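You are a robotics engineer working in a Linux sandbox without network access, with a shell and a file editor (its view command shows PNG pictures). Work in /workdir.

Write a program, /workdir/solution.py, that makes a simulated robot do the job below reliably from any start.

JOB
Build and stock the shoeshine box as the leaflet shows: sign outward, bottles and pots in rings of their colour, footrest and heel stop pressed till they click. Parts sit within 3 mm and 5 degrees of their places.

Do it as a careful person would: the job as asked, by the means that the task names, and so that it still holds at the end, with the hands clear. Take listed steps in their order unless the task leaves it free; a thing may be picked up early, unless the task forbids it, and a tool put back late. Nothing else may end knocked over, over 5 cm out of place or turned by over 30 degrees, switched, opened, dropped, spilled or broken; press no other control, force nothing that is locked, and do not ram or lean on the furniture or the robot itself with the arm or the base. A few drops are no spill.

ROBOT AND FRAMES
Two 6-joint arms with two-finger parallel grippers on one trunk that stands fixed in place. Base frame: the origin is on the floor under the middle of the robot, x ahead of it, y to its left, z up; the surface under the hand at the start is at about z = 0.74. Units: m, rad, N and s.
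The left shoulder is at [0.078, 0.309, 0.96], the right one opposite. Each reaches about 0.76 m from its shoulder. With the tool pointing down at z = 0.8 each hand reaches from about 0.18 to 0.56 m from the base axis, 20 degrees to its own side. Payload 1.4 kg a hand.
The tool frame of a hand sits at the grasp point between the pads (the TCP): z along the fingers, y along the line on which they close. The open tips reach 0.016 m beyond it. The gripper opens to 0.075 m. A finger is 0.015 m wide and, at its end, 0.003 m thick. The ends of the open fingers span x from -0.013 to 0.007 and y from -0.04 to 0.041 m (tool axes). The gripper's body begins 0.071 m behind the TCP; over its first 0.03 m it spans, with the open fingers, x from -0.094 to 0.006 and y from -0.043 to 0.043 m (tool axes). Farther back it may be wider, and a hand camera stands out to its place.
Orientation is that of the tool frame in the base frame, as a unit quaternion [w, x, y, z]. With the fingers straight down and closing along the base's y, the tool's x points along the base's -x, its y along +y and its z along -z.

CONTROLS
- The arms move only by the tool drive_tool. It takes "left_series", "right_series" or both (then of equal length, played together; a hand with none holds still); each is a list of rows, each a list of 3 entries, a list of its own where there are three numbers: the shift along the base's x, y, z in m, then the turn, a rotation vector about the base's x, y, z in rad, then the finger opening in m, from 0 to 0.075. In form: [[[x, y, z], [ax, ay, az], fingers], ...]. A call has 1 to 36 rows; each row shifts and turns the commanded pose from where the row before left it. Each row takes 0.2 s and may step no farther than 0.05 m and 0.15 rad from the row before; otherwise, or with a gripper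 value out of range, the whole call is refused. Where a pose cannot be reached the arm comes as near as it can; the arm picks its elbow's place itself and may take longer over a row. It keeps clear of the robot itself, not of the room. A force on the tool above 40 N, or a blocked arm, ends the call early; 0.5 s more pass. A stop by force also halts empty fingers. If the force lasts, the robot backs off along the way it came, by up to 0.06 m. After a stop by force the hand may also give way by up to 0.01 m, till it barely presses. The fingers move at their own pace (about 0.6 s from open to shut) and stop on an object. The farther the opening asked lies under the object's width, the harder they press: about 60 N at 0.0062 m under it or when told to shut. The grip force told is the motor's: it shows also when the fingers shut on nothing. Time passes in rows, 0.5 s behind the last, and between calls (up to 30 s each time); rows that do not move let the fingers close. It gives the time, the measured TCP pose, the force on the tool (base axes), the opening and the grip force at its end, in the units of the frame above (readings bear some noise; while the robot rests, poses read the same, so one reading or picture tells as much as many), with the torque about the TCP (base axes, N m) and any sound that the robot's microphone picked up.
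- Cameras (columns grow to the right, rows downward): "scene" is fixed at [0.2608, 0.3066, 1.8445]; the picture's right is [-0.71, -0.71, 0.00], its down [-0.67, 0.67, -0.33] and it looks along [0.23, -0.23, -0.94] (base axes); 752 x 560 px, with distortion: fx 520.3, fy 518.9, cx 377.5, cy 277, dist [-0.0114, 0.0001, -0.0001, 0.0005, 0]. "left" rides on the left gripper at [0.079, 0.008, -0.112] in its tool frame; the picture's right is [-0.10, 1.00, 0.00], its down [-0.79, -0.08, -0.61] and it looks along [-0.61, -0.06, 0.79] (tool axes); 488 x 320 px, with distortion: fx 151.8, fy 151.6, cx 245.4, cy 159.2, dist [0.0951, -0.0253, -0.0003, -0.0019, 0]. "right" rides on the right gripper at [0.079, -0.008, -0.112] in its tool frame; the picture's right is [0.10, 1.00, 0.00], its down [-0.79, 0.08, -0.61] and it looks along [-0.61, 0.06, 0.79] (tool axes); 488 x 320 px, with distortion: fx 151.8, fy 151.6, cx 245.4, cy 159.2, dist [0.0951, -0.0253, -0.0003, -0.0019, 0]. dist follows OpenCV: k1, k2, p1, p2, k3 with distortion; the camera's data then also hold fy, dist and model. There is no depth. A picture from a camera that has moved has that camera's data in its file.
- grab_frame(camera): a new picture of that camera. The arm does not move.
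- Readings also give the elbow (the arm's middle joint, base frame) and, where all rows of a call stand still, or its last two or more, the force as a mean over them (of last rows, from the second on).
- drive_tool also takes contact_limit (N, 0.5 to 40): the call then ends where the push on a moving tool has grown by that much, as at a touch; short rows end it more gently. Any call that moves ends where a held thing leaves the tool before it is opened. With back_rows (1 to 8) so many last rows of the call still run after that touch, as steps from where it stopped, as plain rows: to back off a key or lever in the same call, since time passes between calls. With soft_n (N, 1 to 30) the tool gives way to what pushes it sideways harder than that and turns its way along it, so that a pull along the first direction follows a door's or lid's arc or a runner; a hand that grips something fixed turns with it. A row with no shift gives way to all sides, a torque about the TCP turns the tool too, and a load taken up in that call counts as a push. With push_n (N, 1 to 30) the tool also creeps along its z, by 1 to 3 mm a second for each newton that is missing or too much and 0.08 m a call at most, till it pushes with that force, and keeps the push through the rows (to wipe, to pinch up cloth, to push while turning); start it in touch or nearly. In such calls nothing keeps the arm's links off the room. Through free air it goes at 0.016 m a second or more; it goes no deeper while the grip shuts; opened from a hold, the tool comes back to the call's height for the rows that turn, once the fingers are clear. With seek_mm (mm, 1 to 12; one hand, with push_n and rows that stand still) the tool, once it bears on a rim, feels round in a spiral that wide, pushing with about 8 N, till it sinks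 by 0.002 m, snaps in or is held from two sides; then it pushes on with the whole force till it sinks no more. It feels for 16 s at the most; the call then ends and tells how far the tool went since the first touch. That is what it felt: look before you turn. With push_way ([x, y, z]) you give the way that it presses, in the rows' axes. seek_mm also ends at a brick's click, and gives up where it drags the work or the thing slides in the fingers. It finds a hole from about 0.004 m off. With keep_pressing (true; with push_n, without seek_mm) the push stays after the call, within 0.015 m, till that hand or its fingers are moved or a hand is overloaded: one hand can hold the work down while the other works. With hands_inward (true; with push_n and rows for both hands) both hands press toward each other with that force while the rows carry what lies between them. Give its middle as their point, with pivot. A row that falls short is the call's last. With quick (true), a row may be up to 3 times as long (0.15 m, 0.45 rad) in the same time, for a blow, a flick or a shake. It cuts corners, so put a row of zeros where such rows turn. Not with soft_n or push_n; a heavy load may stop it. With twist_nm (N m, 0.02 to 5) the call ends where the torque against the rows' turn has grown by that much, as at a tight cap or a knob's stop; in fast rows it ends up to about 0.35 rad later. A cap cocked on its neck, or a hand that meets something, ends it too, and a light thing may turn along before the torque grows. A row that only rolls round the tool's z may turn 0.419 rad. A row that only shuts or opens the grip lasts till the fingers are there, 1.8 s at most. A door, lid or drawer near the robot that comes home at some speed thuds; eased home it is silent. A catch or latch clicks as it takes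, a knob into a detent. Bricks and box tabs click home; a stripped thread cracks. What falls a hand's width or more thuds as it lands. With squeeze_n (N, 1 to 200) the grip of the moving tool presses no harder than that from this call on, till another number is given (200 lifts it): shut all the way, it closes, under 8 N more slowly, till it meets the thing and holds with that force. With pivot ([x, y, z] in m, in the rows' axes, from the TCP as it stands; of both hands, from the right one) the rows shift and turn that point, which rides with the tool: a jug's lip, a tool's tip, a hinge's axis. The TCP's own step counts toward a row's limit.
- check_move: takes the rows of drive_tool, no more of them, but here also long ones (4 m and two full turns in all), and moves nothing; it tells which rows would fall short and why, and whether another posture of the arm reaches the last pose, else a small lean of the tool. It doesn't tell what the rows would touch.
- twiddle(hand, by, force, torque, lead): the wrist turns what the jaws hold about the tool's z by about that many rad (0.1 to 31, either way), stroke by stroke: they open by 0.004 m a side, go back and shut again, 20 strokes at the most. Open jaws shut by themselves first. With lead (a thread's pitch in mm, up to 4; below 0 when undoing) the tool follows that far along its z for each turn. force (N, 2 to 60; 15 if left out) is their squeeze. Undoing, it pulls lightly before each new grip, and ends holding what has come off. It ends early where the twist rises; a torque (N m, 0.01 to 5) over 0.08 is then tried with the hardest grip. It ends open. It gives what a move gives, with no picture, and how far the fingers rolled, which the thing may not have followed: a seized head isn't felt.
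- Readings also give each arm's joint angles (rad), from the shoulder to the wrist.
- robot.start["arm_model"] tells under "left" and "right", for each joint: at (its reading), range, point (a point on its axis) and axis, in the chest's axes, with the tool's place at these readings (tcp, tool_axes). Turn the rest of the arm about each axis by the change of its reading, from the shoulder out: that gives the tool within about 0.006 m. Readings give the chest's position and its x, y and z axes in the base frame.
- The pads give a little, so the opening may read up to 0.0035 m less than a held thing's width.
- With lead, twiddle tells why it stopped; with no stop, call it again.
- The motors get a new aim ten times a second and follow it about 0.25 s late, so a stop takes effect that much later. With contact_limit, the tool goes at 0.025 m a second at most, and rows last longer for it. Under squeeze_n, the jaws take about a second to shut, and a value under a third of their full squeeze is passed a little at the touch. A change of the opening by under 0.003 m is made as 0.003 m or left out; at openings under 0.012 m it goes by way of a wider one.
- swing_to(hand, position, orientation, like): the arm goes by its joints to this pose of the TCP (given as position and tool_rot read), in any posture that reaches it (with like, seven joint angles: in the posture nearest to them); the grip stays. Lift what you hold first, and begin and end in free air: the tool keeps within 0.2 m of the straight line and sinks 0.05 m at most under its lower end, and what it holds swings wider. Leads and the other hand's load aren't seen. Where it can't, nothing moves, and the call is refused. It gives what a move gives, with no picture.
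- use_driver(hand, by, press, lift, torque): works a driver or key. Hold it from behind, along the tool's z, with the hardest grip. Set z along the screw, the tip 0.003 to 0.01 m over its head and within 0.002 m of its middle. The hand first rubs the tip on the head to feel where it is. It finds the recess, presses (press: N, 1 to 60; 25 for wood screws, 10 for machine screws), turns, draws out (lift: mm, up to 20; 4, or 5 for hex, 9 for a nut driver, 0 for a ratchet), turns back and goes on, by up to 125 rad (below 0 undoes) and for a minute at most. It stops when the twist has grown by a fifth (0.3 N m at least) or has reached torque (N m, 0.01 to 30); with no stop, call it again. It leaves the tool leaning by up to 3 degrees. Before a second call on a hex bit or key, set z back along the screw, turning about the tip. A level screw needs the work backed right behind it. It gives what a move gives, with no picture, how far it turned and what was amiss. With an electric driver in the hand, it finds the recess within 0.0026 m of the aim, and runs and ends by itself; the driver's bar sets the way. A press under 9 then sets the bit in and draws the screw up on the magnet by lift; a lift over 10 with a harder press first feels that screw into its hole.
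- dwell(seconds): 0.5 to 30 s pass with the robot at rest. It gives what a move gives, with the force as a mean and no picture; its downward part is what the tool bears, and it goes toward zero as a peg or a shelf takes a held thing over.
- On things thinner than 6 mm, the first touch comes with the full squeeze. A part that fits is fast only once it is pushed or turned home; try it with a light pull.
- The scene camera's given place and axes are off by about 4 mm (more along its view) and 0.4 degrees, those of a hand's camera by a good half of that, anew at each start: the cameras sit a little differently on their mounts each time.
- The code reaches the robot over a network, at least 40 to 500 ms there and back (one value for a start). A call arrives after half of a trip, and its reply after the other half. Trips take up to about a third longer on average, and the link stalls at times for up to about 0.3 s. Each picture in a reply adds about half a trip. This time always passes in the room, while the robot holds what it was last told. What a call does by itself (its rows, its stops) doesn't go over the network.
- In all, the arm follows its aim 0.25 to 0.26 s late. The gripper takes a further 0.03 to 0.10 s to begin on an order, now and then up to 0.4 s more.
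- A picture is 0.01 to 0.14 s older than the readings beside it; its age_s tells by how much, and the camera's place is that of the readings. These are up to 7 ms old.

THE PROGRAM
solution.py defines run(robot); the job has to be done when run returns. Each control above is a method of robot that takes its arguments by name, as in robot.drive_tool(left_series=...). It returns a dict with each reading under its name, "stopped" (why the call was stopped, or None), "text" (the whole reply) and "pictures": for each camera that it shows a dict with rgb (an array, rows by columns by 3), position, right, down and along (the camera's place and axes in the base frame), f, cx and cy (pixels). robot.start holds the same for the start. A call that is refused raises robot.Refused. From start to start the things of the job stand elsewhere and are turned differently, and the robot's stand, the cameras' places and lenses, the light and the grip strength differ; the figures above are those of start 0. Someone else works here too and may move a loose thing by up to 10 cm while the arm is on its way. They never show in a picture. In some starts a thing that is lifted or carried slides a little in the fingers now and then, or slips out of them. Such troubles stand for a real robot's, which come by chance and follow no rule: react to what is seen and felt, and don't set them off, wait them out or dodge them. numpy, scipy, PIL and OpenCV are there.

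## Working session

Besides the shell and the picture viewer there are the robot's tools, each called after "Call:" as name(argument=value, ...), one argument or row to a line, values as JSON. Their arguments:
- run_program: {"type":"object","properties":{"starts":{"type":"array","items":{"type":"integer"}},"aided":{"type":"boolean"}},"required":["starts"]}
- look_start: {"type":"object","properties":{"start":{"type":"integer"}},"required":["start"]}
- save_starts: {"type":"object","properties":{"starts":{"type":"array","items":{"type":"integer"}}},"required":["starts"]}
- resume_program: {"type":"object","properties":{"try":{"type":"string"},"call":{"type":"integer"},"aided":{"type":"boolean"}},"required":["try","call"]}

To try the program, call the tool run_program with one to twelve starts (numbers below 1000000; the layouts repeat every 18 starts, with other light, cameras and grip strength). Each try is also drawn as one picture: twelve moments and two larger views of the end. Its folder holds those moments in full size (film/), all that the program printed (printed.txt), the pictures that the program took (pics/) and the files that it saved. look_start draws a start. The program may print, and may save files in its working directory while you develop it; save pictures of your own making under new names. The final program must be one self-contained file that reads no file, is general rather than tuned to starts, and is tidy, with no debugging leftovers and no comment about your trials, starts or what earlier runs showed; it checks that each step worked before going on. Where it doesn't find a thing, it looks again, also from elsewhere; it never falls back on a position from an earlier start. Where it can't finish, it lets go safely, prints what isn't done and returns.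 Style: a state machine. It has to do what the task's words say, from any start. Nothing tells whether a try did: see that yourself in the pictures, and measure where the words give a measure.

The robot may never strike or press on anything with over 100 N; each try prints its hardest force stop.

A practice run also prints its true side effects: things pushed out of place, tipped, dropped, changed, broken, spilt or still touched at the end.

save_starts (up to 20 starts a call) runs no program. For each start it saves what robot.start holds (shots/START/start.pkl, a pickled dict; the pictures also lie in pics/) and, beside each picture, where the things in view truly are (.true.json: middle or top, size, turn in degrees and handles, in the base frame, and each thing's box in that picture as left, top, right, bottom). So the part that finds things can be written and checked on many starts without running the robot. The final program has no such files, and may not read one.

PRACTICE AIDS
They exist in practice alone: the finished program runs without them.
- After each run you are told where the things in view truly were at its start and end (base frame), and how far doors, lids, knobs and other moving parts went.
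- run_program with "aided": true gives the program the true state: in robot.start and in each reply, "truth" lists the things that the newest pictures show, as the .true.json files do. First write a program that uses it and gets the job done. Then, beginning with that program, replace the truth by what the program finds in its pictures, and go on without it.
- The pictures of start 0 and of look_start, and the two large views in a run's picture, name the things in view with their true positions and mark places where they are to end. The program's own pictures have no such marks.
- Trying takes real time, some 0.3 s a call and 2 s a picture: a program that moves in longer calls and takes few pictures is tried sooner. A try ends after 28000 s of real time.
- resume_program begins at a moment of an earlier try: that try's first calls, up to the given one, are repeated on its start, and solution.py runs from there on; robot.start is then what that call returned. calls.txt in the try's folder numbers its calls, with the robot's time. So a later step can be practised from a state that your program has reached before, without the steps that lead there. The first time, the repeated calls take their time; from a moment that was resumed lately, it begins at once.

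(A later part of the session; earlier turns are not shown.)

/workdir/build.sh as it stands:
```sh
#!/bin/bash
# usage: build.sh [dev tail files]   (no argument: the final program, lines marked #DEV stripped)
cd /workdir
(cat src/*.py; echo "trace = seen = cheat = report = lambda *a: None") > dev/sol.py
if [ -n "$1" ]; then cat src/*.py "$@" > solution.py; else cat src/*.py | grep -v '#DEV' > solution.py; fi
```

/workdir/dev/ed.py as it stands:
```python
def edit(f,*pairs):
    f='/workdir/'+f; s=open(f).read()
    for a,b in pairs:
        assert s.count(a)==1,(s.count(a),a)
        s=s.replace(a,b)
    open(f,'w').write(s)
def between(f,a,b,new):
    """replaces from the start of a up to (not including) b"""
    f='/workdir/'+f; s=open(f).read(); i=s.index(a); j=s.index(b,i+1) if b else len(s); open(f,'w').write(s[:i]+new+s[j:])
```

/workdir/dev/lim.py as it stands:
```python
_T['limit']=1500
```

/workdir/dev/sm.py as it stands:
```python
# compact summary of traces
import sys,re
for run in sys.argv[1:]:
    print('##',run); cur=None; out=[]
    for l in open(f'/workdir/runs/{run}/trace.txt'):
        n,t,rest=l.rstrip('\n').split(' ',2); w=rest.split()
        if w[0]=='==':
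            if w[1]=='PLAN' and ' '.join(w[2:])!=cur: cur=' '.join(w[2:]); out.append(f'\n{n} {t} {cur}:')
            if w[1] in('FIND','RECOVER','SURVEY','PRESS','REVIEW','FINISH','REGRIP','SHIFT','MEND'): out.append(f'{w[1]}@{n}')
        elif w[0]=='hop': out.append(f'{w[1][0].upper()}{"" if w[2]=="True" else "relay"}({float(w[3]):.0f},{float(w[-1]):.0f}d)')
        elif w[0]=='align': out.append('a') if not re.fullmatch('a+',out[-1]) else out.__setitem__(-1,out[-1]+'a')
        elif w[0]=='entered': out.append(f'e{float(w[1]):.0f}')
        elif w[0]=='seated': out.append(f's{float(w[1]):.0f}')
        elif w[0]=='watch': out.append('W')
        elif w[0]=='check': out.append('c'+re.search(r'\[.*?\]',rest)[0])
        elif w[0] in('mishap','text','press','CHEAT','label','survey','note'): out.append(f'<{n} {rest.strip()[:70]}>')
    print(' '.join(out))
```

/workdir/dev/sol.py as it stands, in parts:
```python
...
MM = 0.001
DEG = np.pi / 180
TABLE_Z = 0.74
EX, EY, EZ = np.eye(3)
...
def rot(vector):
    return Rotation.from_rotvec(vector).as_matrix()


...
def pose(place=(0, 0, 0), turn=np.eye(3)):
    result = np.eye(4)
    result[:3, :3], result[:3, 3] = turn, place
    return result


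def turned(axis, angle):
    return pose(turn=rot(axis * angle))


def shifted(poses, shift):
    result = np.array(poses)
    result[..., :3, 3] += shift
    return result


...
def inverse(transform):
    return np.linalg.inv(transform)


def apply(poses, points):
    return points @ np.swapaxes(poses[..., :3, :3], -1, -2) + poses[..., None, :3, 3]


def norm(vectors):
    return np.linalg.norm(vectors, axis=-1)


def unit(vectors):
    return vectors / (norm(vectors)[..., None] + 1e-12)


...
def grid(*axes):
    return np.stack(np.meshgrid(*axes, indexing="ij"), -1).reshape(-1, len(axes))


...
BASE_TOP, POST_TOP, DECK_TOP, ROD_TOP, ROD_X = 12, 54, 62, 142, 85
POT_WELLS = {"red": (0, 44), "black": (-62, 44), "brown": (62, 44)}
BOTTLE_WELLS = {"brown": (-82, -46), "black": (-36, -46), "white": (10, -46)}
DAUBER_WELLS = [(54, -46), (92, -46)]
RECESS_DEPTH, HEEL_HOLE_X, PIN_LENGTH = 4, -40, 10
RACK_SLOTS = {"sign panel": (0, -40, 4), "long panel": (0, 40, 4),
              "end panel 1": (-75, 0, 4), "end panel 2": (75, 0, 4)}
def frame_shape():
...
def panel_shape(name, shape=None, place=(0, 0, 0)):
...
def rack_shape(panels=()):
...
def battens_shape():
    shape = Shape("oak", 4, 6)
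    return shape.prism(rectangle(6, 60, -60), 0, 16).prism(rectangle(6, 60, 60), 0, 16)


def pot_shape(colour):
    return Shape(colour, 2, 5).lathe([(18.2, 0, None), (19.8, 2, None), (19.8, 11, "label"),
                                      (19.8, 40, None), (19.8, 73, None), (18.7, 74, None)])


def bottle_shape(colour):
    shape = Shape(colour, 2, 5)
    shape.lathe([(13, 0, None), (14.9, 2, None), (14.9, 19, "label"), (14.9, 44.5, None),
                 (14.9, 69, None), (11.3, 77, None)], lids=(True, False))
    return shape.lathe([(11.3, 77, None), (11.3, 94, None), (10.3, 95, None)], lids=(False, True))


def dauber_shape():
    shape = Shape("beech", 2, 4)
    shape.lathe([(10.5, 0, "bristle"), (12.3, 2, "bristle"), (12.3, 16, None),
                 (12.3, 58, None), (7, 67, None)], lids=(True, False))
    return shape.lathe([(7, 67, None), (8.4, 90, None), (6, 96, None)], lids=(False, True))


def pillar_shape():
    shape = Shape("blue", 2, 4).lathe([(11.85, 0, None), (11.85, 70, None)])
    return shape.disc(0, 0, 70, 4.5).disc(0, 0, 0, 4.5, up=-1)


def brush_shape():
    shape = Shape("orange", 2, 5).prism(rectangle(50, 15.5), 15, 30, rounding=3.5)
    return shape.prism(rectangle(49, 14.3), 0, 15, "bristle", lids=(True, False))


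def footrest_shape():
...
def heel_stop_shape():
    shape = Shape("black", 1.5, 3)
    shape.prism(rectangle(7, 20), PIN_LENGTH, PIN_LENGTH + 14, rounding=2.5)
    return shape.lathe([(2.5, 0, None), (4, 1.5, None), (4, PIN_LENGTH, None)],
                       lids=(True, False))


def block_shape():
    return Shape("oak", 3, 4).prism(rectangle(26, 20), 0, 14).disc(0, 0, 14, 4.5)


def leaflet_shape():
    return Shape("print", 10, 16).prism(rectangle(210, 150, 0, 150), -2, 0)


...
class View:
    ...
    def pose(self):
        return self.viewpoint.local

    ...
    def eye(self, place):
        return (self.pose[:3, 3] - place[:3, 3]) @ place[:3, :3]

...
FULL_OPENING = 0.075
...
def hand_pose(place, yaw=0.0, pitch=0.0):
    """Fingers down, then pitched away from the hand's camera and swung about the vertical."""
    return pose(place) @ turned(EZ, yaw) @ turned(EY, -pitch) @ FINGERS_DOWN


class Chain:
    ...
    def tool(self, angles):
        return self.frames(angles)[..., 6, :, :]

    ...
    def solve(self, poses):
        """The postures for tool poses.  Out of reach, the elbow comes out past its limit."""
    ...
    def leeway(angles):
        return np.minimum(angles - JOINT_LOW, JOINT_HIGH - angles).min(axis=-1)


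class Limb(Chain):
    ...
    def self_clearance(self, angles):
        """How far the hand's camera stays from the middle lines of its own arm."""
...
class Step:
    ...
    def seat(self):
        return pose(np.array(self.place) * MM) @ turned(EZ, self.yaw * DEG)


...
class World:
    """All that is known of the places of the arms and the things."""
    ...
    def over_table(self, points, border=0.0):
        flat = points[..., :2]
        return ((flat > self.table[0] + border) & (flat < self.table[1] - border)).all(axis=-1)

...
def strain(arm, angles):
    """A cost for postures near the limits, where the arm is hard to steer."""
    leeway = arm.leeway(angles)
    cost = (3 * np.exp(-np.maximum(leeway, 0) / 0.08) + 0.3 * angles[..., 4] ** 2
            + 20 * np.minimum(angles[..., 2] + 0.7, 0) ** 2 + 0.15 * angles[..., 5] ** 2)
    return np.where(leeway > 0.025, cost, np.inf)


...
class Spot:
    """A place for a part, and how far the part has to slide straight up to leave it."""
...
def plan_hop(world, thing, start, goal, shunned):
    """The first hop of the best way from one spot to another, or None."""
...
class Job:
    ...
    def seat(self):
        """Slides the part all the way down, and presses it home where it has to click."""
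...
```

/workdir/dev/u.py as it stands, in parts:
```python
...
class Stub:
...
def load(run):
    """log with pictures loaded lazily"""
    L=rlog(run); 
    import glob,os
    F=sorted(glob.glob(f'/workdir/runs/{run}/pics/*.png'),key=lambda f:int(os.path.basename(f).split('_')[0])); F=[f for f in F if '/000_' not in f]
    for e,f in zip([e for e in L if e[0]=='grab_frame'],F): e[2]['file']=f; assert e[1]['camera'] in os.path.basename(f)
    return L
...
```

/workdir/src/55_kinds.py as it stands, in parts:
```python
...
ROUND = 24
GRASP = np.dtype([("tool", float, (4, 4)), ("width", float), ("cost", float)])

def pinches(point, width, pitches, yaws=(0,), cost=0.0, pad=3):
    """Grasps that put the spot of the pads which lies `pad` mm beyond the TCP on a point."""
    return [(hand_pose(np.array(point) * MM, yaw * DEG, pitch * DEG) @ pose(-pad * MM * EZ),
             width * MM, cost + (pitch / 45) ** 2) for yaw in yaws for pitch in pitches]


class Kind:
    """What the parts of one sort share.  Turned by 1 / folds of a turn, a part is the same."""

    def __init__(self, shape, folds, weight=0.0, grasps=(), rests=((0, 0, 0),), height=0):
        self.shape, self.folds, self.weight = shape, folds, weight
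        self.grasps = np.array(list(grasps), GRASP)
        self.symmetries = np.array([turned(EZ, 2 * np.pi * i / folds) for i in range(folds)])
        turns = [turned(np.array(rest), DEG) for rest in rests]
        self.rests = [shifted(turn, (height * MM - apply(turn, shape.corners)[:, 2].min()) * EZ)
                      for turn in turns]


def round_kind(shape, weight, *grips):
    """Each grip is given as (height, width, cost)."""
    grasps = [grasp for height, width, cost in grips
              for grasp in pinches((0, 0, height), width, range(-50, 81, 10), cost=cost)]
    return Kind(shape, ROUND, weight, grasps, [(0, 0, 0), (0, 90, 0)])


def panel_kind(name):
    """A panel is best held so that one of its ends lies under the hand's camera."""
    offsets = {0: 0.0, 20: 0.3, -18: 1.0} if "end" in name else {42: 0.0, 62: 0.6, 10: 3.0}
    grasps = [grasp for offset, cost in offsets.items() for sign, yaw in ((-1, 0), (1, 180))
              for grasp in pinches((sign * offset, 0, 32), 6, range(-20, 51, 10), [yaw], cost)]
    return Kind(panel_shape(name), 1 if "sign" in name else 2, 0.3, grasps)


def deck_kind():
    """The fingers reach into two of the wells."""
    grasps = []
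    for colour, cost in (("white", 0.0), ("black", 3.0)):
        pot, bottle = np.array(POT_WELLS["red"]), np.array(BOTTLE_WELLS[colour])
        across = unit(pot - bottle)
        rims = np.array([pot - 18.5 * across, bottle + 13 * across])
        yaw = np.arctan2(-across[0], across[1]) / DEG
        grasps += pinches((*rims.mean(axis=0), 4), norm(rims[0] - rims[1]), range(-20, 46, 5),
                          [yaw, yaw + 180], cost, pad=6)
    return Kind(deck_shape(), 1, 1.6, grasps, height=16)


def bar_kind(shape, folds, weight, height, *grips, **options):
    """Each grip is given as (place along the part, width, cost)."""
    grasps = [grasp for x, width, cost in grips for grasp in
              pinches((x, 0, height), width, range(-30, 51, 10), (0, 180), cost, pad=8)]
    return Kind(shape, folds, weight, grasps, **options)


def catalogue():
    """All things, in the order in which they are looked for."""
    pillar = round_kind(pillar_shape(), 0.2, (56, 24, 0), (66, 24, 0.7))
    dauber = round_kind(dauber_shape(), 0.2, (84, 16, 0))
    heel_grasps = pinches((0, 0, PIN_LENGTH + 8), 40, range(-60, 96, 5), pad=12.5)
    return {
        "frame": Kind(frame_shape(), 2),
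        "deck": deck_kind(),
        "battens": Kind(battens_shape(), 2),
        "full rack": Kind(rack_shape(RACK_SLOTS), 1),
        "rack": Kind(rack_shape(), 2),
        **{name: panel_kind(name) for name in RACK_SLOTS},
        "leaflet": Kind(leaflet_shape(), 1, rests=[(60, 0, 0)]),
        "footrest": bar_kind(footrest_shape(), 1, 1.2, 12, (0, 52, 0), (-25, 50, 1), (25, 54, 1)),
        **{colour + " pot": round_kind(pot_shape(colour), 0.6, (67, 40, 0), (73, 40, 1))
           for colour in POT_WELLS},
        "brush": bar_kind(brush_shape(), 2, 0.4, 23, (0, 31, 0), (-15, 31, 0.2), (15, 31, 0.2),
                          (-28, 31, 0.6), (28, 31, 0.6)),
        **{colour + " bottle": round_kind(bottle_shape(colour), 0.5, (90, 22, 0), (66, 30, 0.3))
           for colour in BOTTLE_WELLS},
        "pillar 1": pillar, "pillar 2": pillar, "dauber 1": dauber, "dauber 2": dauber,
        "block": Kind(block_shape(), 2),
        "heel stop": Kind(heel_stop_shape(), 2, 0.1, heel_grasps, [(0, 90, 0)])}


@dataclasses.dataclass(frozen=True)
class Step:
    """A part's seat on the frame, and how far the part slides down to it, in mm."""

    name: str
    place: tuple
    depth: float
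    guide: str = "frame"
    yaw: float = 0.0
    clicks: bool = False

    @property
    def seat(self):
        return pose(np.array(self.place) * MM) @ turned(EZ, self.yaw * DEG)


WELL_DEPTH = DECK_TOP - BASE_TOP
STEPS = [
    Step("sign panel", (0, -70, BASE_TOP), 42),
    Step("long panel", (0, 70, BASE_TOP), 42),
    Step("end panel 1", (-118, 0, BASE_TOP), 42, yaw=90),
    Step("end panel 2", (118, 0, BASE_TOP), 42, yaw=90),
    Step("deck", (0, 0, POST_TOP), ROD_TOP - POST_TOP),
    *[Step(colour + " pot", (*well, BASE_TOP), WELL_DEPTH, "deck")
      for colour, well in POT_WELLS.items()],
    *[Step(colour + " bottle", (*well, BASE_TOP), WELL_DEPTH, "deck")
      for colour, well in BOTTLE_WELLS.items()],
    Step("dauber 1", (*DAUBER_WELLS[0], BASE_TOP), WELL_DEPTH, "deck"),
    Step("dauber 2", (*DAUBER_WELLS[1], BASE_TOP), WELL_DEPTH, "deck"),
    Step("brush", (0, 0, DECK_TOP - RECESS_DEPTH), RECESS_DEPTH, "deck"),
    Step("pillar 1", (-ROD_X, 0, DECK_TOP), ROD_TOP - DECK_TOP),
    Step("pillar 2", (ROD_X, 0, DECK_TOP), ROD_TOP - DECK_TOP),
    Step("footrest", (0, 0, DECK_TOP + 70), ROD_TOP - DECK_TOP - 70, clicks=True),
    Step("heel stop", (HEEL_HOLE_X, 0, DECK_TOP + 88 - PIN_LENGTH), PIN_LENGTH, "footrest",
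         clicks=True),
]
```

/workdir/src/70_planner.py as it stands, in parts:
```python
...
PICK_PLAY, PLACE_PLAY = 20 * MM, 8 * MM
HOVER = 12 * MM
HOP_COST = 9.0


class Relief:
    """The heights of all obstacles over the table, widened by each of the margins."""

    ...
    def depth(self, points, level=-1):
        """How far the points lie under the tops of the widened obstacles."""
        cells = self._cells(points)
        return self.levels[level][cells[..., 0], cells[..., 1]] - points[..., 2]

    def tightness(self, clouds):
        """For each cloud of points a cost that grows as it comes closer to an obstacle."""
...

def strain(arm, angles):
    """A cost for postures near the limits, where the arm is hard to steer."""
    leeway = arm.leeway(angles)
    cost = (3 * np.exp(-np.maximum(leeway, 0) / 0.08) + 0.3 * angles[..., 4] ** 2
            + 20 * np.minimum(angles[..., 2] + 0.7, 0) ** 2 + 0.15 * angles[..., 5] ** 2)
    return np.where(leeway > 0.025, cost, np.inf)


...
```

View /workdir/start0/pics/000_scene.png

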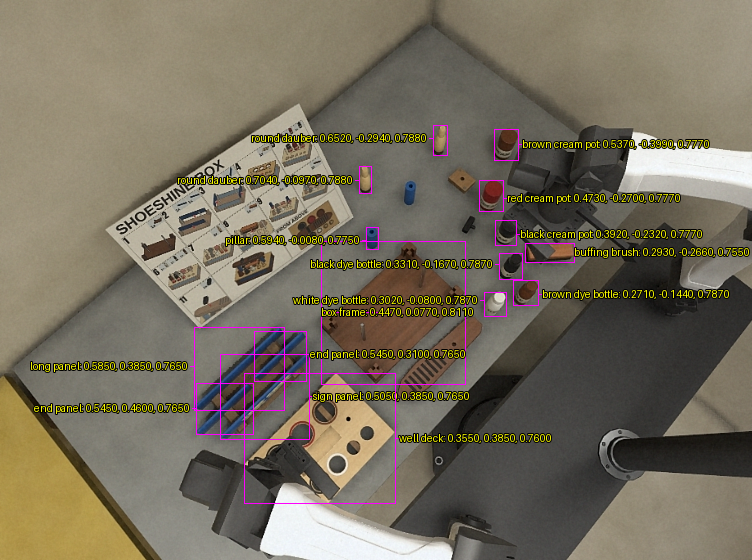

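View /workdir/v/leaf.png

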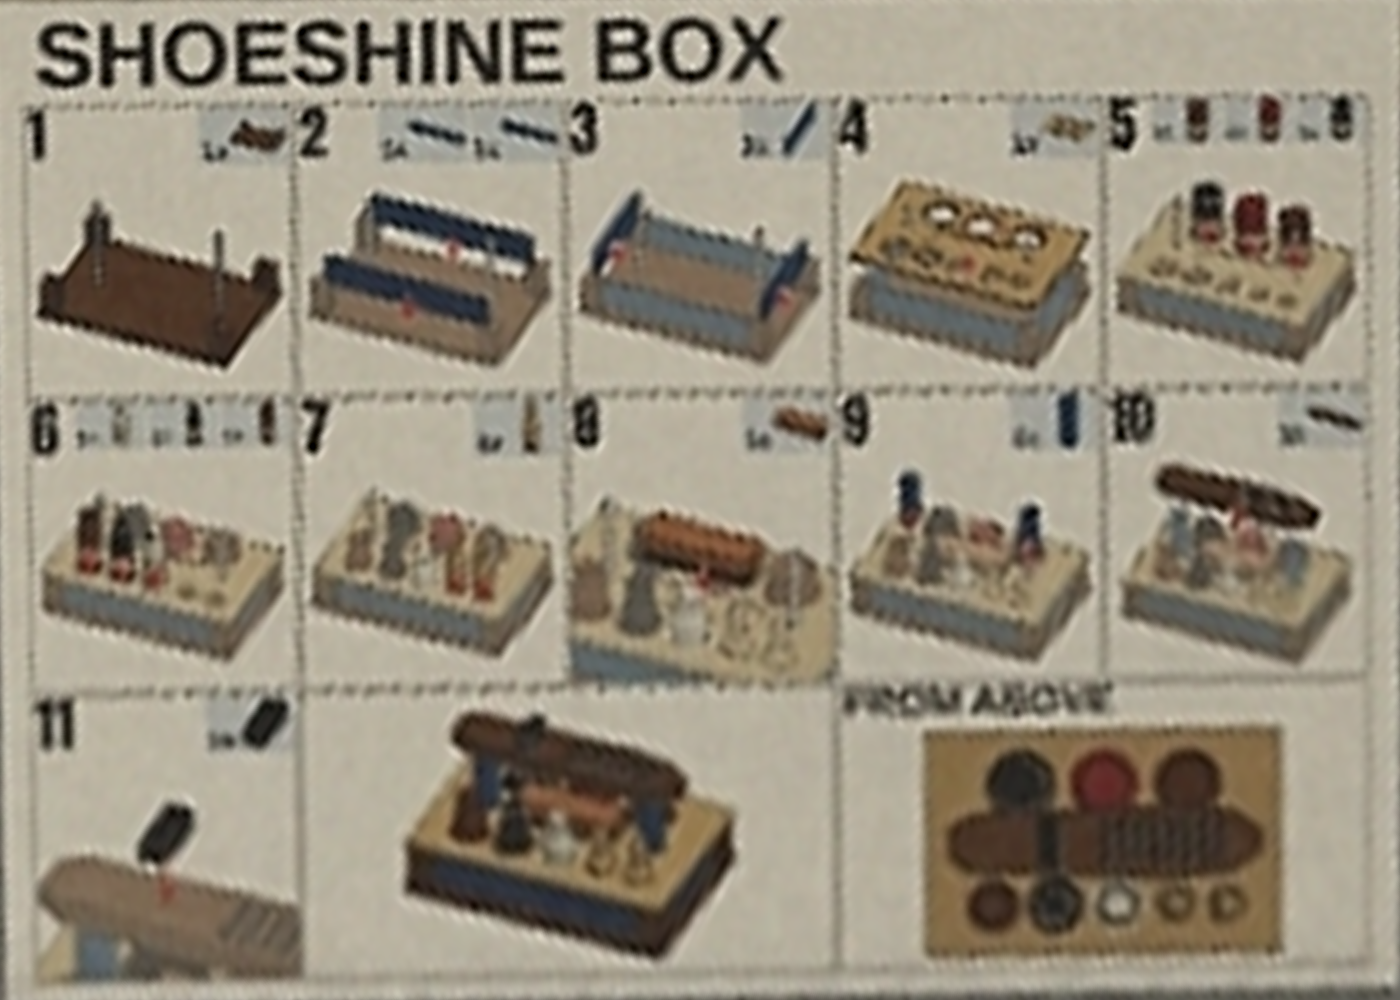

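View /workdir/runs/017_start9/film.png

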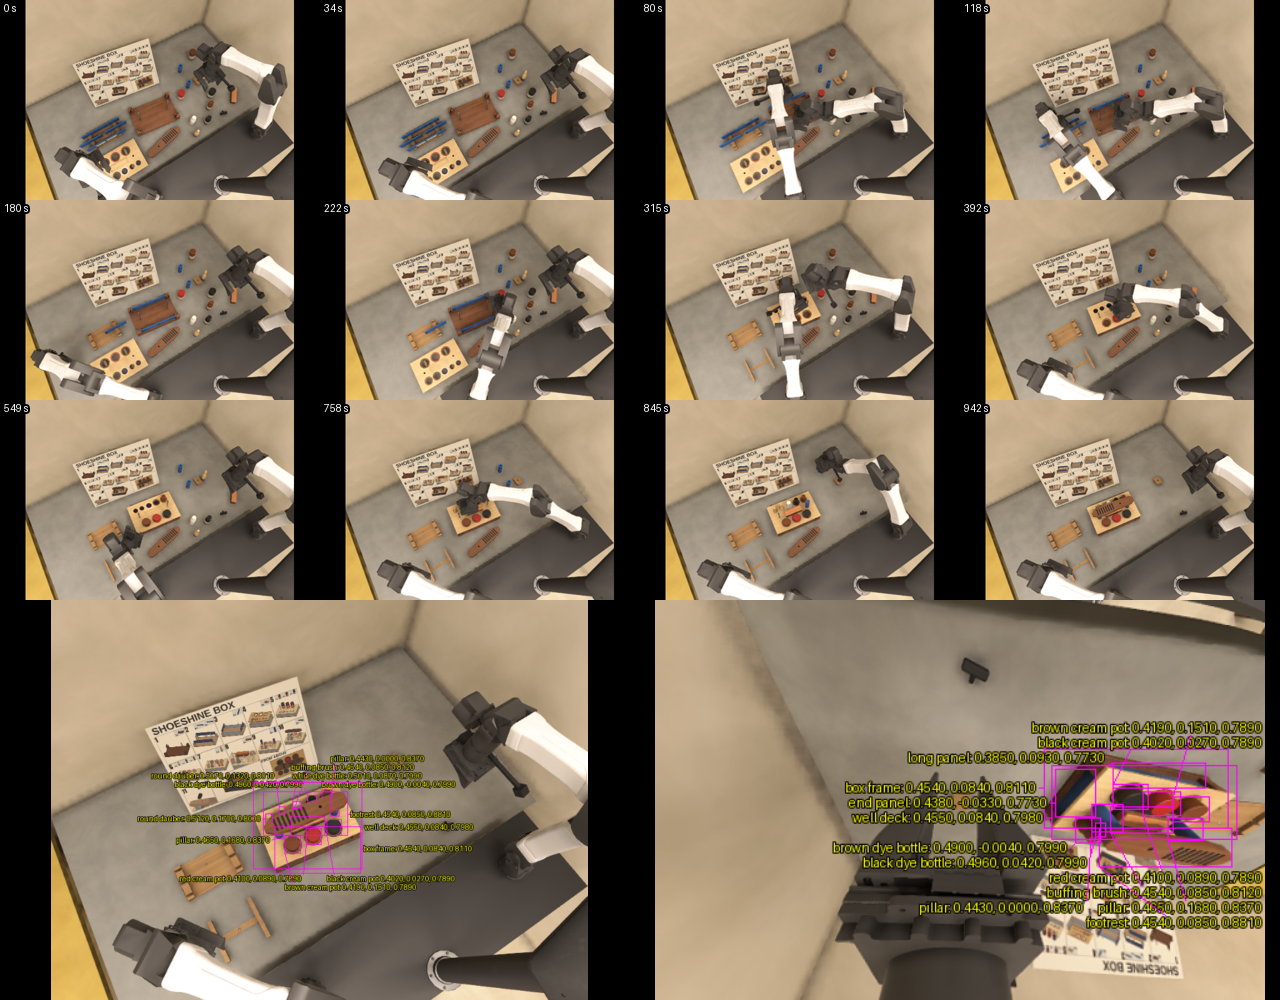

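```bash
cd /workdir && cat > dev/p1.py <<'EOF'
from u import *
import sol as S, os
def world(k):
    st=pickle.load(open(f'/workdir/shots/{k}/start.pkl','rb')); W=S.World(Stub(st))
    P,W.table=pickle.load(open(f'/workdir/dev/worlds/{k}.pkl','rb'))
    for n,p in P.items(): W.things[n].local=p; W.things[n].known=True
    return W
def mock(W):
    out=[]
    for st in S.STEPS:
        t=W.things[st.name]; goal=S.Spot(W.things['frame'].pose@st.seat,st.depth*1e-3); o=st.name[:3]+st.name[-1]
        for k in range(3):
            h=S.plan_hop(W,t,S.Spot(t.pose,0.006),goal,0)
            if h is None: o+=' NONE %s %s'%(t.dbg[0].round(),t.dbg[1].round()); break
            o+=' %s%.0f %.0f+%.0f'%(h.arm.side[0].upper(),np.degrees(np.arctan2(-h.tool[2,0],-h.tool[2,2])),t.dbg[2],t.dbg[3])
            t.local=h.spot.pose
            if h.spot is goal: break
        t.local=goal.pose
        if k or h is None or h.cost>THR: out.append(o)
    return '|'.join(out)
THR=7
if __name__=='__main__':
    for k in (sys.argv[1:] or range(18)):
        W=world(k); t0=time.time(); print(k,mock(W),'%.0fs'%(time.time()-t0))
EOF
export OMP_NUM_THREADS=1 OPENBLAS_NUM_THREADS=1; ./build.sh dev/rec.py dev/lim.py; cd dev; (python p1.py $(seq 0 8) > /tmp/a.txt 2>&1 &  python p1.py $(seq 9 17) > /tmp/b.txt 2>&1; wait); cat /tmp/a.txt /tmp/b.txt
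```

```text
0 end2 L10 0+0 L50 2+1|foot L-0 13+2|heep R80 3+0 R55 2+0 2s
1 end2 L50 6+2|heep R90 4+0 R55 2+0 2s
2 end1 L-0 6+2|end2 L20 1+0 L50 2+2|bruh L50 5+3|heep R-55 2+0 R55 2+0 2s
3 end2 L50 5+2|pil1 R70 6+1|heep R80 3+0 R55 2+0 1s
4 lonl L40 7+5|end1 L20 0+0 L50 2+2 1s
5 lonl NONE [inf inf] [ 0. inf]|end1 NONE [inf inf] [ 1. inf]|end2 NONE [inf inf] [1. 1.]|blat R40 1+0 L10 0+0|heep NONE [inf inf] [ 0. inf] 2s
6 end2 L-0 1+0 L50 2+2|heep NONE [inf inf] [0. 0.] 2s
7 heep NONE [inf inf] [0. 3.] 1s
8 heep R-60 7+1 R55 2+0 1s
9 end1 L-0 0+0 L50 2+2|heep NONE [inf inf] [0. 0.] 2s
10 heep R85 4+0 R55 2+0 2s
11 lonl L-10 3+0 L50 2+2 R40 2+2|end1 L10 0+0 L50 2+2|heep R70 3+0 R55 2+0 3s
12 lonl L10 6+1|heep NONE [inf inf] [0. 0.] 1s
13 end1 L20 1+0 L50 2+2|heep NONE [inf inf] [0. 0.] 1s
14 heep R-60 2+0 R55 2+0 1s
15 sigl NONE [ 1. inf] [inf inf]|end1 L10 0+0 L50 2+2|deck NONE [ 0. inf] [inf inf]|bruh R50 3+5|foot L-0 0+0 R50 1+1|heep R-55 4+0 R55 2+0 2s
16 end1 L-0 0+0 L50 2+2|heep NONE [inf inf] [0. 0.] 1s
17 heep NONE [inf inf] [0. 0.] 1s
```

```bash
cd /workdir && python dev/sm.py 017_start9 017_start3 017_start1 | cut -c1-220; grep -h -E "entered|== PLAN" runs/017_start9/trace.txt runs/017_start3/trace.txt runs/017_start1/trace.txt | awk '/PLAN/{p=($0~/panel/)} p' | cut -c1-110
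```

```text
## 017_start9
SURVEY@0 <22 survey [] 1.00> W <24 label 0.01 149.13> 
24 57s sign panel: L(1,20d) W aaa e5 s-0 c[-1.26 -1.14 0.27] 
50 96s long panel: L(1,-0d) W aaa e10 s-1 c[-0.55 -0.36 1.04] 
84 159s end panel 1: Lrelay(13,-0d) s5 L(2,50d) aaaaa e8 s0 c[-0.74 0.39 0.14] 
130 232s end panel 2: L(3,-0d) aaaaa e8 s1 c[0.76 -0.88 -0.03] 
154 268s deck: L(1,20d) W aaaa e9 s-0 c[0.11 0.77 0.11] 
185 314s red pot: R(0,20d) aaaaa e12 s0 c[0.38 -0.55 -0.30] 
214 362s black pot: R(1,10d) aaaaa e-1 aaaaa e5 s1 c[-0.4 2.9 -0.6] 
255 418s brown pot: R(1,40d) aaaaa e0 W aaaa e15 s1 c[-2.0 -0.7 0.1] 
301 499s brown bottle: R(0,20d) aaaaa e9 s1 c[-1.50 0.08 -0.27] 
329 544s black bottle: L(1,20d) aaaaa e7 s-1 c[-3.9 -0.5 1.0] 
361 600s white bottle: L(1,20d) aaaaa e8 s1 c[0.6 2.0 0.7] 
389 640s dauber 1: L(0,20d) aaaaa e9 s-1 c[-5.3 2.0 1.2] 
419 689s dauber 2: R(3,50d) aaaaa e9 s35 c[-7.1 -13.6 -29.9] 
449 735s brush: R(3,30d) aaaaa e4 s0 c[-1.1 -1.7 1.0] 
480 781s pillar 1: R(1,20d) aaaaa e11 s-0 c[0.45 -0.07 -0.21] 
506 833s pillar 2: R(2,50d) aaaaa e11 s1 c[-1.9 -0.5 -0.2] 
537 874s footrest: L(1,-0d) W aa e8 <557 press 14 False 2.10> <558 press 22 False 2.07> <559 text heard: snap> <559 press 30 False 0.92> <560 press 34 False 1.04> s1 c[-0.25 0.10 -0.48] 
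564 931s heel stop: FINISH@564
## 017_start3
SURVEY@0 <22 survey [] 0.97> W <24 label 0.54 127.98> 
24 58s sign panel: L(1,-10d) aaaaa e0 aaaa e3 s13 c[0.4 -1.1 -6.6] 
73 121s long panel: L(2,10d) W aaaaa e2 aaa e1 aaaaa e8 s2 c[-0.07 0.35 0.84] FIND@148 
149 218s end panel 1: L(2,-10d) aaaaa e1 W aaaaa e10 s-1 c[-0.74 -0.45 0.72] 
197 285s end panel 2: L(8,50d) aaaaa e0 W aa e-0 aaaaa e7 <251 text stops so far: 1 / stopped in row 10 (left hand): the arm was bloc> <251 mishap stopped in row 10 (left hand): the arm was blocked (hand on som> RECOVER@
## 017_start1
SURVEY@0 <22 survey [] 0.98> W <24 label 0.56 72.48> 
24 60s sign panel: L(1,-10d) aaaaa e12 s1 c[0.19 0.18 0.29] 
59 108s long panel: L(1,-0d) W aaaaa e0 aaaaa e0 aaaa e2 aaa e2 aaa e2 aaaaa e8 s0 c[0.30 -0.84 -0.04] 
176 234s end panel 1: L(2,-10d) aaa e6 s5 c[0.98 0.37 -0.89] 
200 274s end panel 2: L(8,50d) aaaa e2 W aaa e7 s1 c[-0.36 0.94 -0.01] 
237 327s deck: L(1,10d) W aaa e9 s0 c[0.11 1.46 0.18] 
265 373s red pot: R(0,20d) aaaaa e8 s3 c[1.7 0.1 -1.1] 
295 424s black pot: L(1,20d) aaaaa e10 s0 c[0.83 -0.57 -0.09] 
328 492s brown pot: R(0,20d) <341 text stopped in row 7 (right hand): the held thing left the tool; the > <341 mishap stopped in row 7 (right hand): the held thing left the tool; th> RECOVER@341 FIND@341 FINISH@343
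24 57s == PLAN sign panel
45 89s entered 4.59 sd[0.37 0.46 0.39] fit 0.96 err[-0.13 -1.39 0.46] tilt 0
50 96s == PLAN long panel
78 148s entered 10.36 sd[0.34 0.36 0.40] fit 0.95 err[0.52 1.13 -0.41] tilt 1
84 159s == PLAN end panel 1
100 188s == PLAN end panel 1
125 225s entered 8.21 sd[0.63 0.32 0.29] fit 0.90 err[-0.13 -1.38 -1.16] tilt 0
130 232s == PLAN end panel 2
149 260s entered 8.18 sd[0.33 0.36 0.55] fit 0.94 err[1.7 0.7 0.7] tilt 1
24 58s == PLAN sign panel
52 98s entered 0.48 sd[0.35 0.42 0.56] fit 0.74 err[-0.02 -0.67 -0.39] tilt 2
67 112s entered 3.20 sd[0.33 0.39 0.51] fit 0.78 err[-0.08 0.06 -0.11] tilt 1
73 121s == PLAN long panel
109 178s entered 1.77 sd[0.97 0.87 0.97] fit 0.96 err[0.78 -0.55 0.16] tilt 2
121 190s entered 0.88 sd[0.99 0.88 0.99] fit 0.94 err[0.83 -0.10 0.06] tilt 3
142 209s entered 8.44 sd[1.00 0.89 1.04] fit 0.95 err[0.64 -0.78 -0.49] tilt 2
149 218s == PLAN end panel 1
170 253s entered 1.07 sd[0.52 0.31 0.70] fit 0.86 err[-1.03 0.58 -1.12] tilt 1
192 277s entered 9.85 sd[0.31 0.32 0.35] fit 0.92 err[-0.55 0.40 -0.88] tilt 1
197 285s == PLAN end panel 2
219 326s entered 0.18 sd[0.72 0.36 0.40] fit 0.82 err[3.1 -4.3 -1.1] tilt 1
229 339s entered -0.41 sd[0.71 1.16 1.01] fit 0.94 err[2.0 -2.8 1.5] tilt 1
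250 365s entered 6.95 sd[0.79 1.25 1.19] fit 0.94 err[2.3 -2.0 -0.0] tilt 1
273 397s entered 1.61 sd[2.0 1.9 2.1] fit 0.78 err[-1.6 -1.0 0.4] tilt 2
288 414s entered -0.45 sd[0.51 0.36 0.37] fit 0.84 err[-2.0 -1.7 0.5] tilt 0
294 421s entered -0.61 sd[0.47 0.34 0.37] fit 0.82 err[-1.0 -2.0 0.6] tilt 0
315 442s entered 0.03 sd[0.44 0.33 0.35] fit 0.81 err[-1.0 -2.5 1.0] tilt 1
324 452s entered -0.07 sd[0.44 0.34 0.35] fit 0.83 err[-0.7 -2.6 0.1] tilt 0
345 473s entered -0.88 sd[0.43 0.33 0.34] fit 0.84 err[-0.6 -2.0 0.9] tilt 1
357 486s entered -0.02 sd[0.44 0.34 0.35] fit 0.83 err[-0.5 -2.0 1.0] tilt 1
378 507s entered -1.53 sd[0.43 0.33 0.36] fit 0.81 err[-0.6 -2.1 0.6] tilt 1
390 520s entered -0.33 sd[0.44 0.33 0.36] fit 0.82 err[-1.1 -2.1 1.3] tilt 1
408 538s entered -0.25 sd[0.44 0.33 0.35] fit 0.82 err[-0.3 -1.9 0.3] tilt 1
423 554s entered -1.45 sd[0.43 0.32 0.34] fit 0.81 err[-0.2 -2.8 0.5] tilt 1
24 60s == PLAN sign panel
54 102s entered 11.93 sd[0.34 0.45 0.61] fit 0.80 err[0.49 1.08 0.11] tilt 1
59 108s == PLAN long panel
92 156s entered 0.01 sd[0.31 0.36 0.42] fit 0.93 err[1.34 0.11 -0.09] tilt 1
113 173s entered 0.11 sd[0.30 0.35 0.40] fit 0.92 err[0.74 -0.20 -0.20] tilt 1
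128 186s entered 1.51 sd[0.30 0.34 0.39] fit 0.96 err[0.79 0.51 0.40] tilt 1
140 196s entered 2.26 sd[0.30 0.35 0.40] fit 0.95 err[1.25 0.75 -0.37] tilt 2
152 207s entered 1.98 sd[0.89 1.13 0.92] fit 0.95 err[0.69 -0.25 0.90] tilt 2
170 222s entered 7.54 sd[0.30 0.35 0.41] fit 0.95 err[0.87 0.87 0.34] tilt 0
176 234s == PLAN end panel 1
194 266s entered 5.79 sd[0.58 0.32 0.71] fit 0.85 err[0.4 0.1 -1.7] tilt 3
200 274s == PLAN end panel 2
219 305s entered 2.36 sd[0.64 0.30 0.28] fit 0.95 err[0.31 -0.83 -0.38] tilt 1
232 320s entered 7.46 sd[0.34 0.29 0.27] fit 0.89 err[-0.03 -0.64 0.52] tilt 0
```

```bash
cd /workdir/dev && cat > p2.py <<'EOF'
from p1 import *
D=S.DEG
for k,n in ((5,'long panel'),(5,'end panel 1'),(5,'end panel 2'),(4,'long panel'),(12,'long panel')):
    W=world(k); t=W.things[n]; a=W.arms[0]; o=[]
    for sl in (0,2,4,6,8,10,12):
        best=[]
        for s in (1,-1):
            T=t.pose@t.kind.symmetries[:,None]@t.kind.grasps['tool']@S.turned(S.EX,s*sl*D)
            q=a.solve(S.shifted(T,0.018*S.EZ)); best.append(a.leeway(q).max())
        o.append(max(best))
    print(k,n,t.pose[:3,3].round(3).tolist(),np.degrees(np.arctan2(t.pose[1,0],t.pose[0,0])).round(),np.array(o))
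for k in range(18):
    W=world(k); F=W.things['frame'].pose; a=W.arms[0]; u=S.unit((a.stand.local[:3,3]-F[:3,3])*(1,1,0)); o=[]
    for d in (0,0.045):
        c=[]
        for st in S.STEPS:
            kd=W.things[st.name].kind; T=S.shifted(F,d*u)@st.seat@kd.symmetries[:,None]@kd.grasps['tool']
            c.append(min((np.maximum(S.strain(b,b.solve(T)),S.strain(b,b.solve(S.shifted(T,(st.depth*1e-3+S.HOVER)*S.EZ))))+kd.grasps['cost']).min() for b in W.arms))
        o.append(' '.join('%s %.1f'%(s.name[:4]+s.name[-1],x) for s,x in zip(S.STEPS,c) if x>1.2))
    print(k,F[:2,3],np.degrees(np.arctan2(F[1,0],F[0,0])).round(),o)
EOF
python p2.py; grep -n "text\|true" ../runs/017_start9/printed.txt | head -5; python - <<'EOF'
import json
print([ (t['name']) for t in json.load(open('/workdir/shots/5/pics/000_scene.true.json'))['things']])
EOF
```

```text
5 long panel [0.635, 0.485, 0.744] -90.0 [-0.2  -0.2  -0.2  -0.2   0.04  0.25  0.38]
5 end panel 1 [0.595, 0.56, 0.744] -90.0 [0.   0.23 0.37 0.46 0.5  0.53 0.59]
5 end panel 2 [0.595, 0.41, 0.744] -90.0 [0.01 0.24 0.39 0.46 0.56 0.6  0.68]
4 long panel [0.585, 0.385, 0.744] -90.0 [0.18 0.33 0.42 0.51 0.57 0.61 0.63]
12 long panel [0.585, 0.335, 0.744] -90.0 [0.16 0.31 0.41 0.46 0.52 0.56 0.58]
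0 [0.45 0.08] -91.0 ['', '']
1 [0.39 0.06] -89.0 ['', '']
2 [0.46 0.15] -92.0 ['', '']
3 [0.44 0.06] -88.0 ['', '']
4 [0.5  0.08] -95.0 ['longl 1.5', '']
5 [0.49 0.19] -84.0 ['', '']
6 [0.45 0.14] -89.0 ['', '']
7 [0.43 0.2 ] -87.0 ['', '']
8 [0.44 0.07] -172.0 ['', '']
9 [0.45 0.08] 83.0 ['', '']
10 [0.38 0.01] -85.0 ['', '']
11 [0.52 0.04] -99.0 ['longl 1.5 heelp 1.4', '']
12 [0.45 0.03] -88.0 ['', '']
13 [0.49 0.03] 89.0 ['signl 1.4', '']
14 [0.41 0.03] -100.0 ['', '']
15 [0.55 0.02] 86.0 ['signl inf deckk 2.9 brush 1.5 foott 1.9 heelp 1.6', 'signl 2.5']
16 [ 0.42 -0.02] 99.0 ['', '']
17 [0.39 0.11] -94.0 ['', '']
['box frame', 'sign panel', 'long panel', 'end panel', 'end panel', 'brown dye bottle', 'black dye bottle', 'white dye bottle', 'round dauber', 'round dauber', 'black cream pot', 'red cream pot', 'brown cream pot', 'well deck', 'buffing brush', 'pillar']
```

```bash
cd /workdir && cat > /tmp/e1.py <<'EOF'
import sys; sys.path.insert(0,'/workdir/dev')
from ed import *
f='src/55_kinds.py'
between(f,'def pinches','class Kind','''def pinches(point, width, pitches, yaws=(0,), cost=0.0, pad=3, turn=np.eye(3)):
    """Grasps that put the spot of the pads which lies `pad` mm beyond the TCP on a point."""
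    return [(pose(np.array(point) * MM, turn) @ hand_pose((0, 0, 0), yaw * DEG, pitch * DEG)
             @ pose(-pad * MM * EZ), width * MM, cost) for yaw in yaws for pitch in pitches]


''')
between(f,'def round_kind','def deck_kind','''def round_kind(shape, weight, *grips):
    """Each grip is given as (height, width, spot of the pads, cost)."""
    grasps = [grasp for height, width, pad, cost in grips for grasp in
              pinches((0, 0, height), width, range(-120, 121, 10), cost=cost, pad=pad)]
    return Kind(shape, ROUND, weight, grasps, [(0, 0, 0), (0, 90, 0)])


def panel_kind(name):
    """A panel is best held so that one of its ends lies under the hand's camera."""
    offsets = ({0: 0.0, 20: 0.3, -15: 0.3, -28: 0.6} if "end" in name
               else {42: 0.0, 62: 0.6, 10: 2.0})
    grasps = [grasp for offset, cost in offsets.items() for sign, yaw in ((-1, 0), (1, 180))
              for grasp in pinches((sign * offset, 0, 32), 6, range(-30, 51, 10), [yaw], cost)]
    return Kind(panel_shape(name), 1 if "sign" in name else 2, 0.3, grasps)


def frame_kind():
    """The frame is only ever slid over the table, by one of its posts."""
    return Kind(frame_shape(), 2, 0.0, [grasp for x in (-118, 118) for grasp in
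                                        pinches((x, -70, 42), 24, range(-20, 31, 10), (0, 180))])


def heel_stop_kind():
    """Held by its ends it can be stood up; held by its back and its pin it can be shifted."""
    grasps = (pinches((0, 0, PIN_LENGTH + 8), 40, range(-135, 136, 5), pad=12.5)
              + pinches((0, 0, 12), 24, range(50, 131, 10), (0, 180), 1.5, 12.5,
                        rot(90 * DEG * EX)))
    return Kind(heel_stop_shape(), 2, 0.1, grasps, [(0, 90, 0), (0, 180, 0)])


''')
between(f,'def catalogue','@dataclasses.dataclass(frozen','''def catalogue():
    """All things, in the order in which they are looked for."""
    end_panel = panel_kind("end panel")
    pillar = round_kind(pillar_shape(), 0.2, (56, 24, 3, 0), (60, 24, 10, 0.7))
    dauber = round_kind(dauber_shape(), 0.2, (84, 16, 3, 0), (48, 25, 10, 0.7))
    return {
        "frame": frame_kind(),
        "deck": deck_kind(),
        "battens": Kind(battens_shape(), 2),
        "full rack": Kind(rack_shape(RACK_SLOTS), 1),
        "rack": Kind(rack_shape(), 2),
        **{name: end_panel if "end" in name else panel_kind(name) for name in RACK_SLOTS},
        "leaflet": Kind(leaflet_shape(), 1, rests=[(60, 0, 0)]),
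        "footrest": bar_kind(footrest_shape(), 1, 1.2, 12, (0, 52, 0), (-25, 50, 1), (25, 54, 1)),
        **{colour + " pot": round_kind(pot_shape(colour), 0.6, (67, 40, 3, 0), (66, 40, 10, 1),
                                       (50, 40, 3, 1)) for colour in POT_WELLS},
        "brush": bar_kind(brush_shape(), 2, 0.4, 23, (0, 31, 0), (-15, 31, 0.2), (15, 31, 0.2),
                          (-28, 31, 0.6), (28, 31, 0.6)),
        **{colour + " bottle": round_kind(bottle_shape(colour), 0.5, (90, 22, 3, 0),
                                          (62, 30, 9, 0.3)) for colour in BOTTLE_WELLS},
        "pillar 1": pillar, "pillar 2": pillar, "dauber 1": dauber, "dauber 2": dauber,
        "block": Kind(block_shape(), 2),
        "heel stop": heel_stop_kind()}


''')
edit(f,('''    name: str
    place: tuple''','''    number: int
    name: str
    place: tuple'''),('''"""A part's seat on the frame, and how far the part slides down to it, in mm."""''','''"""A part's picture in the leaflet, its seat, and how far it slides down to it, in mm."""'''))
between(f,'STEPS = [',None,'''STEPS = [
    Step(2, "sign panel", (0, -70, BASE_TOP), 42),
    Step(2, "long panel", (0, 70, BASE_TOP), 42),
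    Step(3, "end panel 1", (-118, 0, BASE_TOP), 42, yaw=90),
    Step(3, "end panel 2", (118, 0, BASE_TOP), 42, yaw=90),
    Step(4, "deck", (0, 0, POST_TOP), ROD_TOP - POST_TOP),
    *[Step(5, colour + " pot", (*well, BASE_TOP), WELL_DEPTH, "deck")
      for colour, well in POT_WELLS.items()],
    *[Step(6, colour + " bottle", (*well, BASE_TOP), WELL_DEPTH, "deck")
      for colour, well in BOTTLE_WELLS.items()],
    Step(7, "dauber 1", (*DAUBER_WELLS[0], BASE_TOP), WELL_DEPTH, "deck"),
    Step(7, "dauber 2", (*DAUBER_WELLS[1], BASE_TOP), WELL_DEPTH, "deck"),
    Step(8, "brush", (0, 0, DECK_TOP - RECESS_DEPTH), RECESS_DEPTH, "deck"),
    Step(9, "pillar 1", (-ROD_X, 0, DECK_TOP), ROD_TOP - DECK_TOP),
    Step(9, "pillar 2", (ROD_X, 0, DECK_TOP), ROD_TOP - DECK_TOP),
    Step(10, "footrest", (0, 0, DECK_TOP + 70), ROD_TOP - DECK_TOP - 70, clicks=True),
    Step(11, "heel stop", (HEEL_HOLE_X, 0, DECK_TOP + 88 - PIN_LENGTH), PIN_LENGTH, "footrest",
         clicks=True),
]
''')

f='src/70_planner.py'
edit(f,('HOP_COST = 9.0\n','''HOP_COST = 9.0
# Ways to take a part, as (degrees by which the fingers tilt it as they close, play, cost).
TAKES = [(0, PICK_PLAY, 0), (0, PLACE_PLAY + 2 * MM, 3),
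         *[(lean, PICK_PLAY, lean ** 2 / 10) for lean in (4, -4, 8, -8, 10, -10)]]
'''))
between(f,'def strain',None,'''@dataclasses.dataclass
class Spot:
    """A place for a part, and how far the part has to slide straight up to leave it."""

    pose: np.ndarray
    depth: float = 0.0


@dataclasses.dataclass
class Hop:
    """One arm takes a thing by a grasp and brings it to a spot."""

    thing: Thing
    arm: Arm
    tool: np.ndarray
    width: float
    opening: float
    spot: Spot
    final: bool
    cost: float
    choice: tuple


def strain(arm, tools, depth, least_leeway=0.04):
    """A cost for tool poses that lean, or near which the arm is hard to steer."""
    angles = arm.solve(np.array([tools, shifted(tools, (depth + HOVER) * EZ)]))
    leeway = arm.leeway(angles)
    cost = (3 * np.exp(-np.maximum(leeway, 0) / 0.08) + 0.3 * angles[..., 4] ** 2
            + 20 * np.minimum(angles[..., 2] + 0.7, 0) ** 2 + 0.15 * angles[..., 5] ** 2
            + 2 * (1 + tools[..., 2, 2]))
    fit = (leeway > least_leeway) & (tools[..., 2, 2] < -0.1) & (abs(tools[..., 2, 1]) < 0.2)
    return np.where(fit, cost, np.inf).max(axis=0)


def stances(arm, kind, grasps, spot, relief, play, **limits):
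    """The costs of holding a part at a spot, for each of its symmetries and each grasp."""
    tools = spot.pose @ kind.symmetries[:, None] @ grasps["tool"]
    cost = strain(arm, tools, spot.depth, **limits)
    for width in np.unique(grasps["width"]):
        chosen = np.isfinite(cost) & (grasps["width"] == width)
        if chosen.any():
            angles = arm.solve(tools[chosen])
            cost[chosen] += (relief.tightness(arm.points(angles, width + play))
                             + np.where(arm.self_clearance(angles) < 0.085, np.inf, 0))
    return cost


def holding(arm, spot, relief):
    """The cost of bringing a part to a spot as it is held, and the best symmetry for it."""
    kind, grasp = arm.held.kind, np.array([(inverse(arm.held.local), arm.gap, 0)], GRASP)
    costs = stances(arm, kind, grasp, spot, relief, PLACE_PLAY / 2, least_leeway=-0.02)
    return costs.min(), kind.symmetries[costs.argmin()]


def hardest_reach(world, frame, steps):
    """The strain of the step that is hardest to reach if the frame stands like this."""
    def reach(step):
        kind = world.things[step.name].kind
        tools = frame @ step.seat @ kind.symmetries[:, None] @ kind.grasps["tool"]
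        return min(strain(arm, tools, step.depth * MM).min() for arm in world.arms)

    return max(map(reach, steps))


def free_spots(world, kind, relief):
    """Places spread over the table where a part can be set down for a new grasp."""
    centres = grid(np.arange(0.24, 0.6, 0.02), np.arange(-0.42, 0.6, 0.02), [TABLE_Z])
    for rest in kind.rests:
        rest = shifted(rest, -apply(rest, kind.shape.middle)[0] * (1, 1, 0))
        footprint = apply(rest, kind.shape.skin) * (1, 1, 0)
        yaws, count = (1, 24) if kind.folds == ROUND and rest[2, 2] > 0.99 else (12, 8)
        for yaw in np.arange(yaws) * 30 * DEG:
            points = centres[:, None] + apply(turned(EZ, yaw), footprint)
            free = centres[((relief.depth(points) < MM) & world.over_table(points, 0.03)).all(1)]
            apart = 1 - norm(free - (0.4, 0, TABLE_Z))
            for _ in range(min(len(free), count)):
                centre = free[np.argmax(apart)]
                apart = np.minimum(apart, norm(free - centre))
                yield Spot(pose(centre) @ turned(EZ, yaw) @ rest)


def plan_hop(world, thing, goal, shunned):
    """The first hop of the best way to bring a thing to a spot, or None."""
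    kind, relief = thing.kind, Relief(world, thing)

    def costs(spot, play):
        return kind.grasps["cost"] / 2 + np.array(
            [stances(arm, kind, kind.grasps, spot, relief, play) for arm in world.arms])

    takes = np.array([cost + costs(Spot(thing.pose @ turned(EX, lean * DEG), 6 * MM), play)
                      for lean, play, cost in TAKES])
    taking = takes.min(axis=(0, 2)) + shunned
    spots, leaving, onward = [goal], costs(goal, PLACE_PLAY).min(axis=1)[None], np.zeros(1)
    if (taking + leaving).min() > HOP_COST + taking.min() + leaving.min():
        spots += free_spots(world, kind, relief)
        leaving = np.array([*leaving, *(costs(spot, PICK_PLAY).min(axis=1) for spot in spots[1:])])
        between = np.array([(each + leaving).min(axis=(1, 2)) for each in leaving]) + HOP_COST
        onward = np.r_[0, between[1:, 0]]
        for _ in range(2):
            onward = np.minimum(onward, (between + onward).min(axis=1))
    total = taking + leaving + onward[:, None, None]
    spot, arm, grasp = np.unravel_index(np.argmin(total), total.shape)
    thing.dbg=(taking.min(1),leaving[0].min(1),taking[arm,grasp],leaving[spot,arm,grasp],spot) #DEV
    if not np.isfinite(total.min()):
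        return None
    take, symmetry = divmod(np.argmin(takes[:, arm, :, grasp]), kind.folds)
    (lean, play, _), (tool, width, _) = TAKES[take], kind.grasps[grasp]
    return Hop(thing, world.arms[arm], turned(EX, lean * DEG) @ kind.symmetries[symmetry] @ tool,
               width, min(width + play, FULL_OPENING), spots[spot], spot == 0, total.min(),
               (arm, grasp))
''')
edit('dev/p1.py',('S.Spot(t.pose,0.006),goal','goal'),("t.dbg[2],t.dbg[3])","t.dbg[2],t.dbg[3])+('/%.0f'%(h.width*1e3) if 'heel' in t.name else '')+(' lean%.0f'%np.degrees(h.tool[2,1]) if 0.02<abs(h.tool[2,1])<.5 else '')"))
EOF
python /tmp/e1.py; export OMP_NUM_THREADS=1 OPENBLAS_NUM_THREADS=1; ./build.sh dev/rec.py dev/lim.py; cd dev; (python p1.py $(seq 0 8) > /tmp/a.txt 2>&1 &  python p1.py $(seq 9 17) > /tmp/b.txt 2>&1; wait); cat /tmp/a.txt /tmp/b.txt
```

```text
0 end2 L10 0+0 L50 1+2|heep R90 0+0/40 R55 0+1/40 4s
1 heep R95 0+0/40 R55 0+1/40 4s
2 heep R55 9+1/40 lean-8 4s
3 end2 L50 4+3|heep R90 0+0/40 R55 0+1/40 3s
4 lonl L40 3+4 lean-4|end2 L50 4+3 3s
5 lonl L50 16+2 lean-10|end1 L-0 14+2 lean10|blat R40 0+1 L10 0+0|heep NONE [inf inf] [ 1. inf] 6s
6 heep R115 0+1/40 R55 0+1/40 4s
7 heep L110 0+0/40 L60 0+2/40 4s
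8 heep R-95 0+0/40 R55 1+1/40 4s
9 end1 L10 0+0 L50 1+3|heep R-95 0+0/40 R55 1+1/40 5s
10 heep R90 0+0/40 R55 0+1/40 5s
11 lonl L0 2+0 lean-4 L50 1+3 R40 2+2|end1 L10 0+0 L50 1+3|heep R90 0+0/40 R55 0+1/40 5s
12 heep R120 3+2/24 R55 0+1/40 3s
13 end1 L-0 1+0 L50 1+3|heep NONE [inf inf] [1. 1.] 4s
14 heep R85 0+0/40 R55 0+1/40 4s
15 sigl NONE [ 1. inf] [inf inf]|end1 L10 0+0 L50 1+3|deck NONE [ 0. inf] [inf inf]|bruh R50 2+6|foot L-0 0+0 R50 1+1|heep R-55 2+1/40 R55 1+1/40 6s
16 end1 L30 1+0 R-0 1+1|heep R-95 0+0/40 R55 1+1/40 5s
17 heep R-90 1+1/40 R55 1+1/40 5s
```

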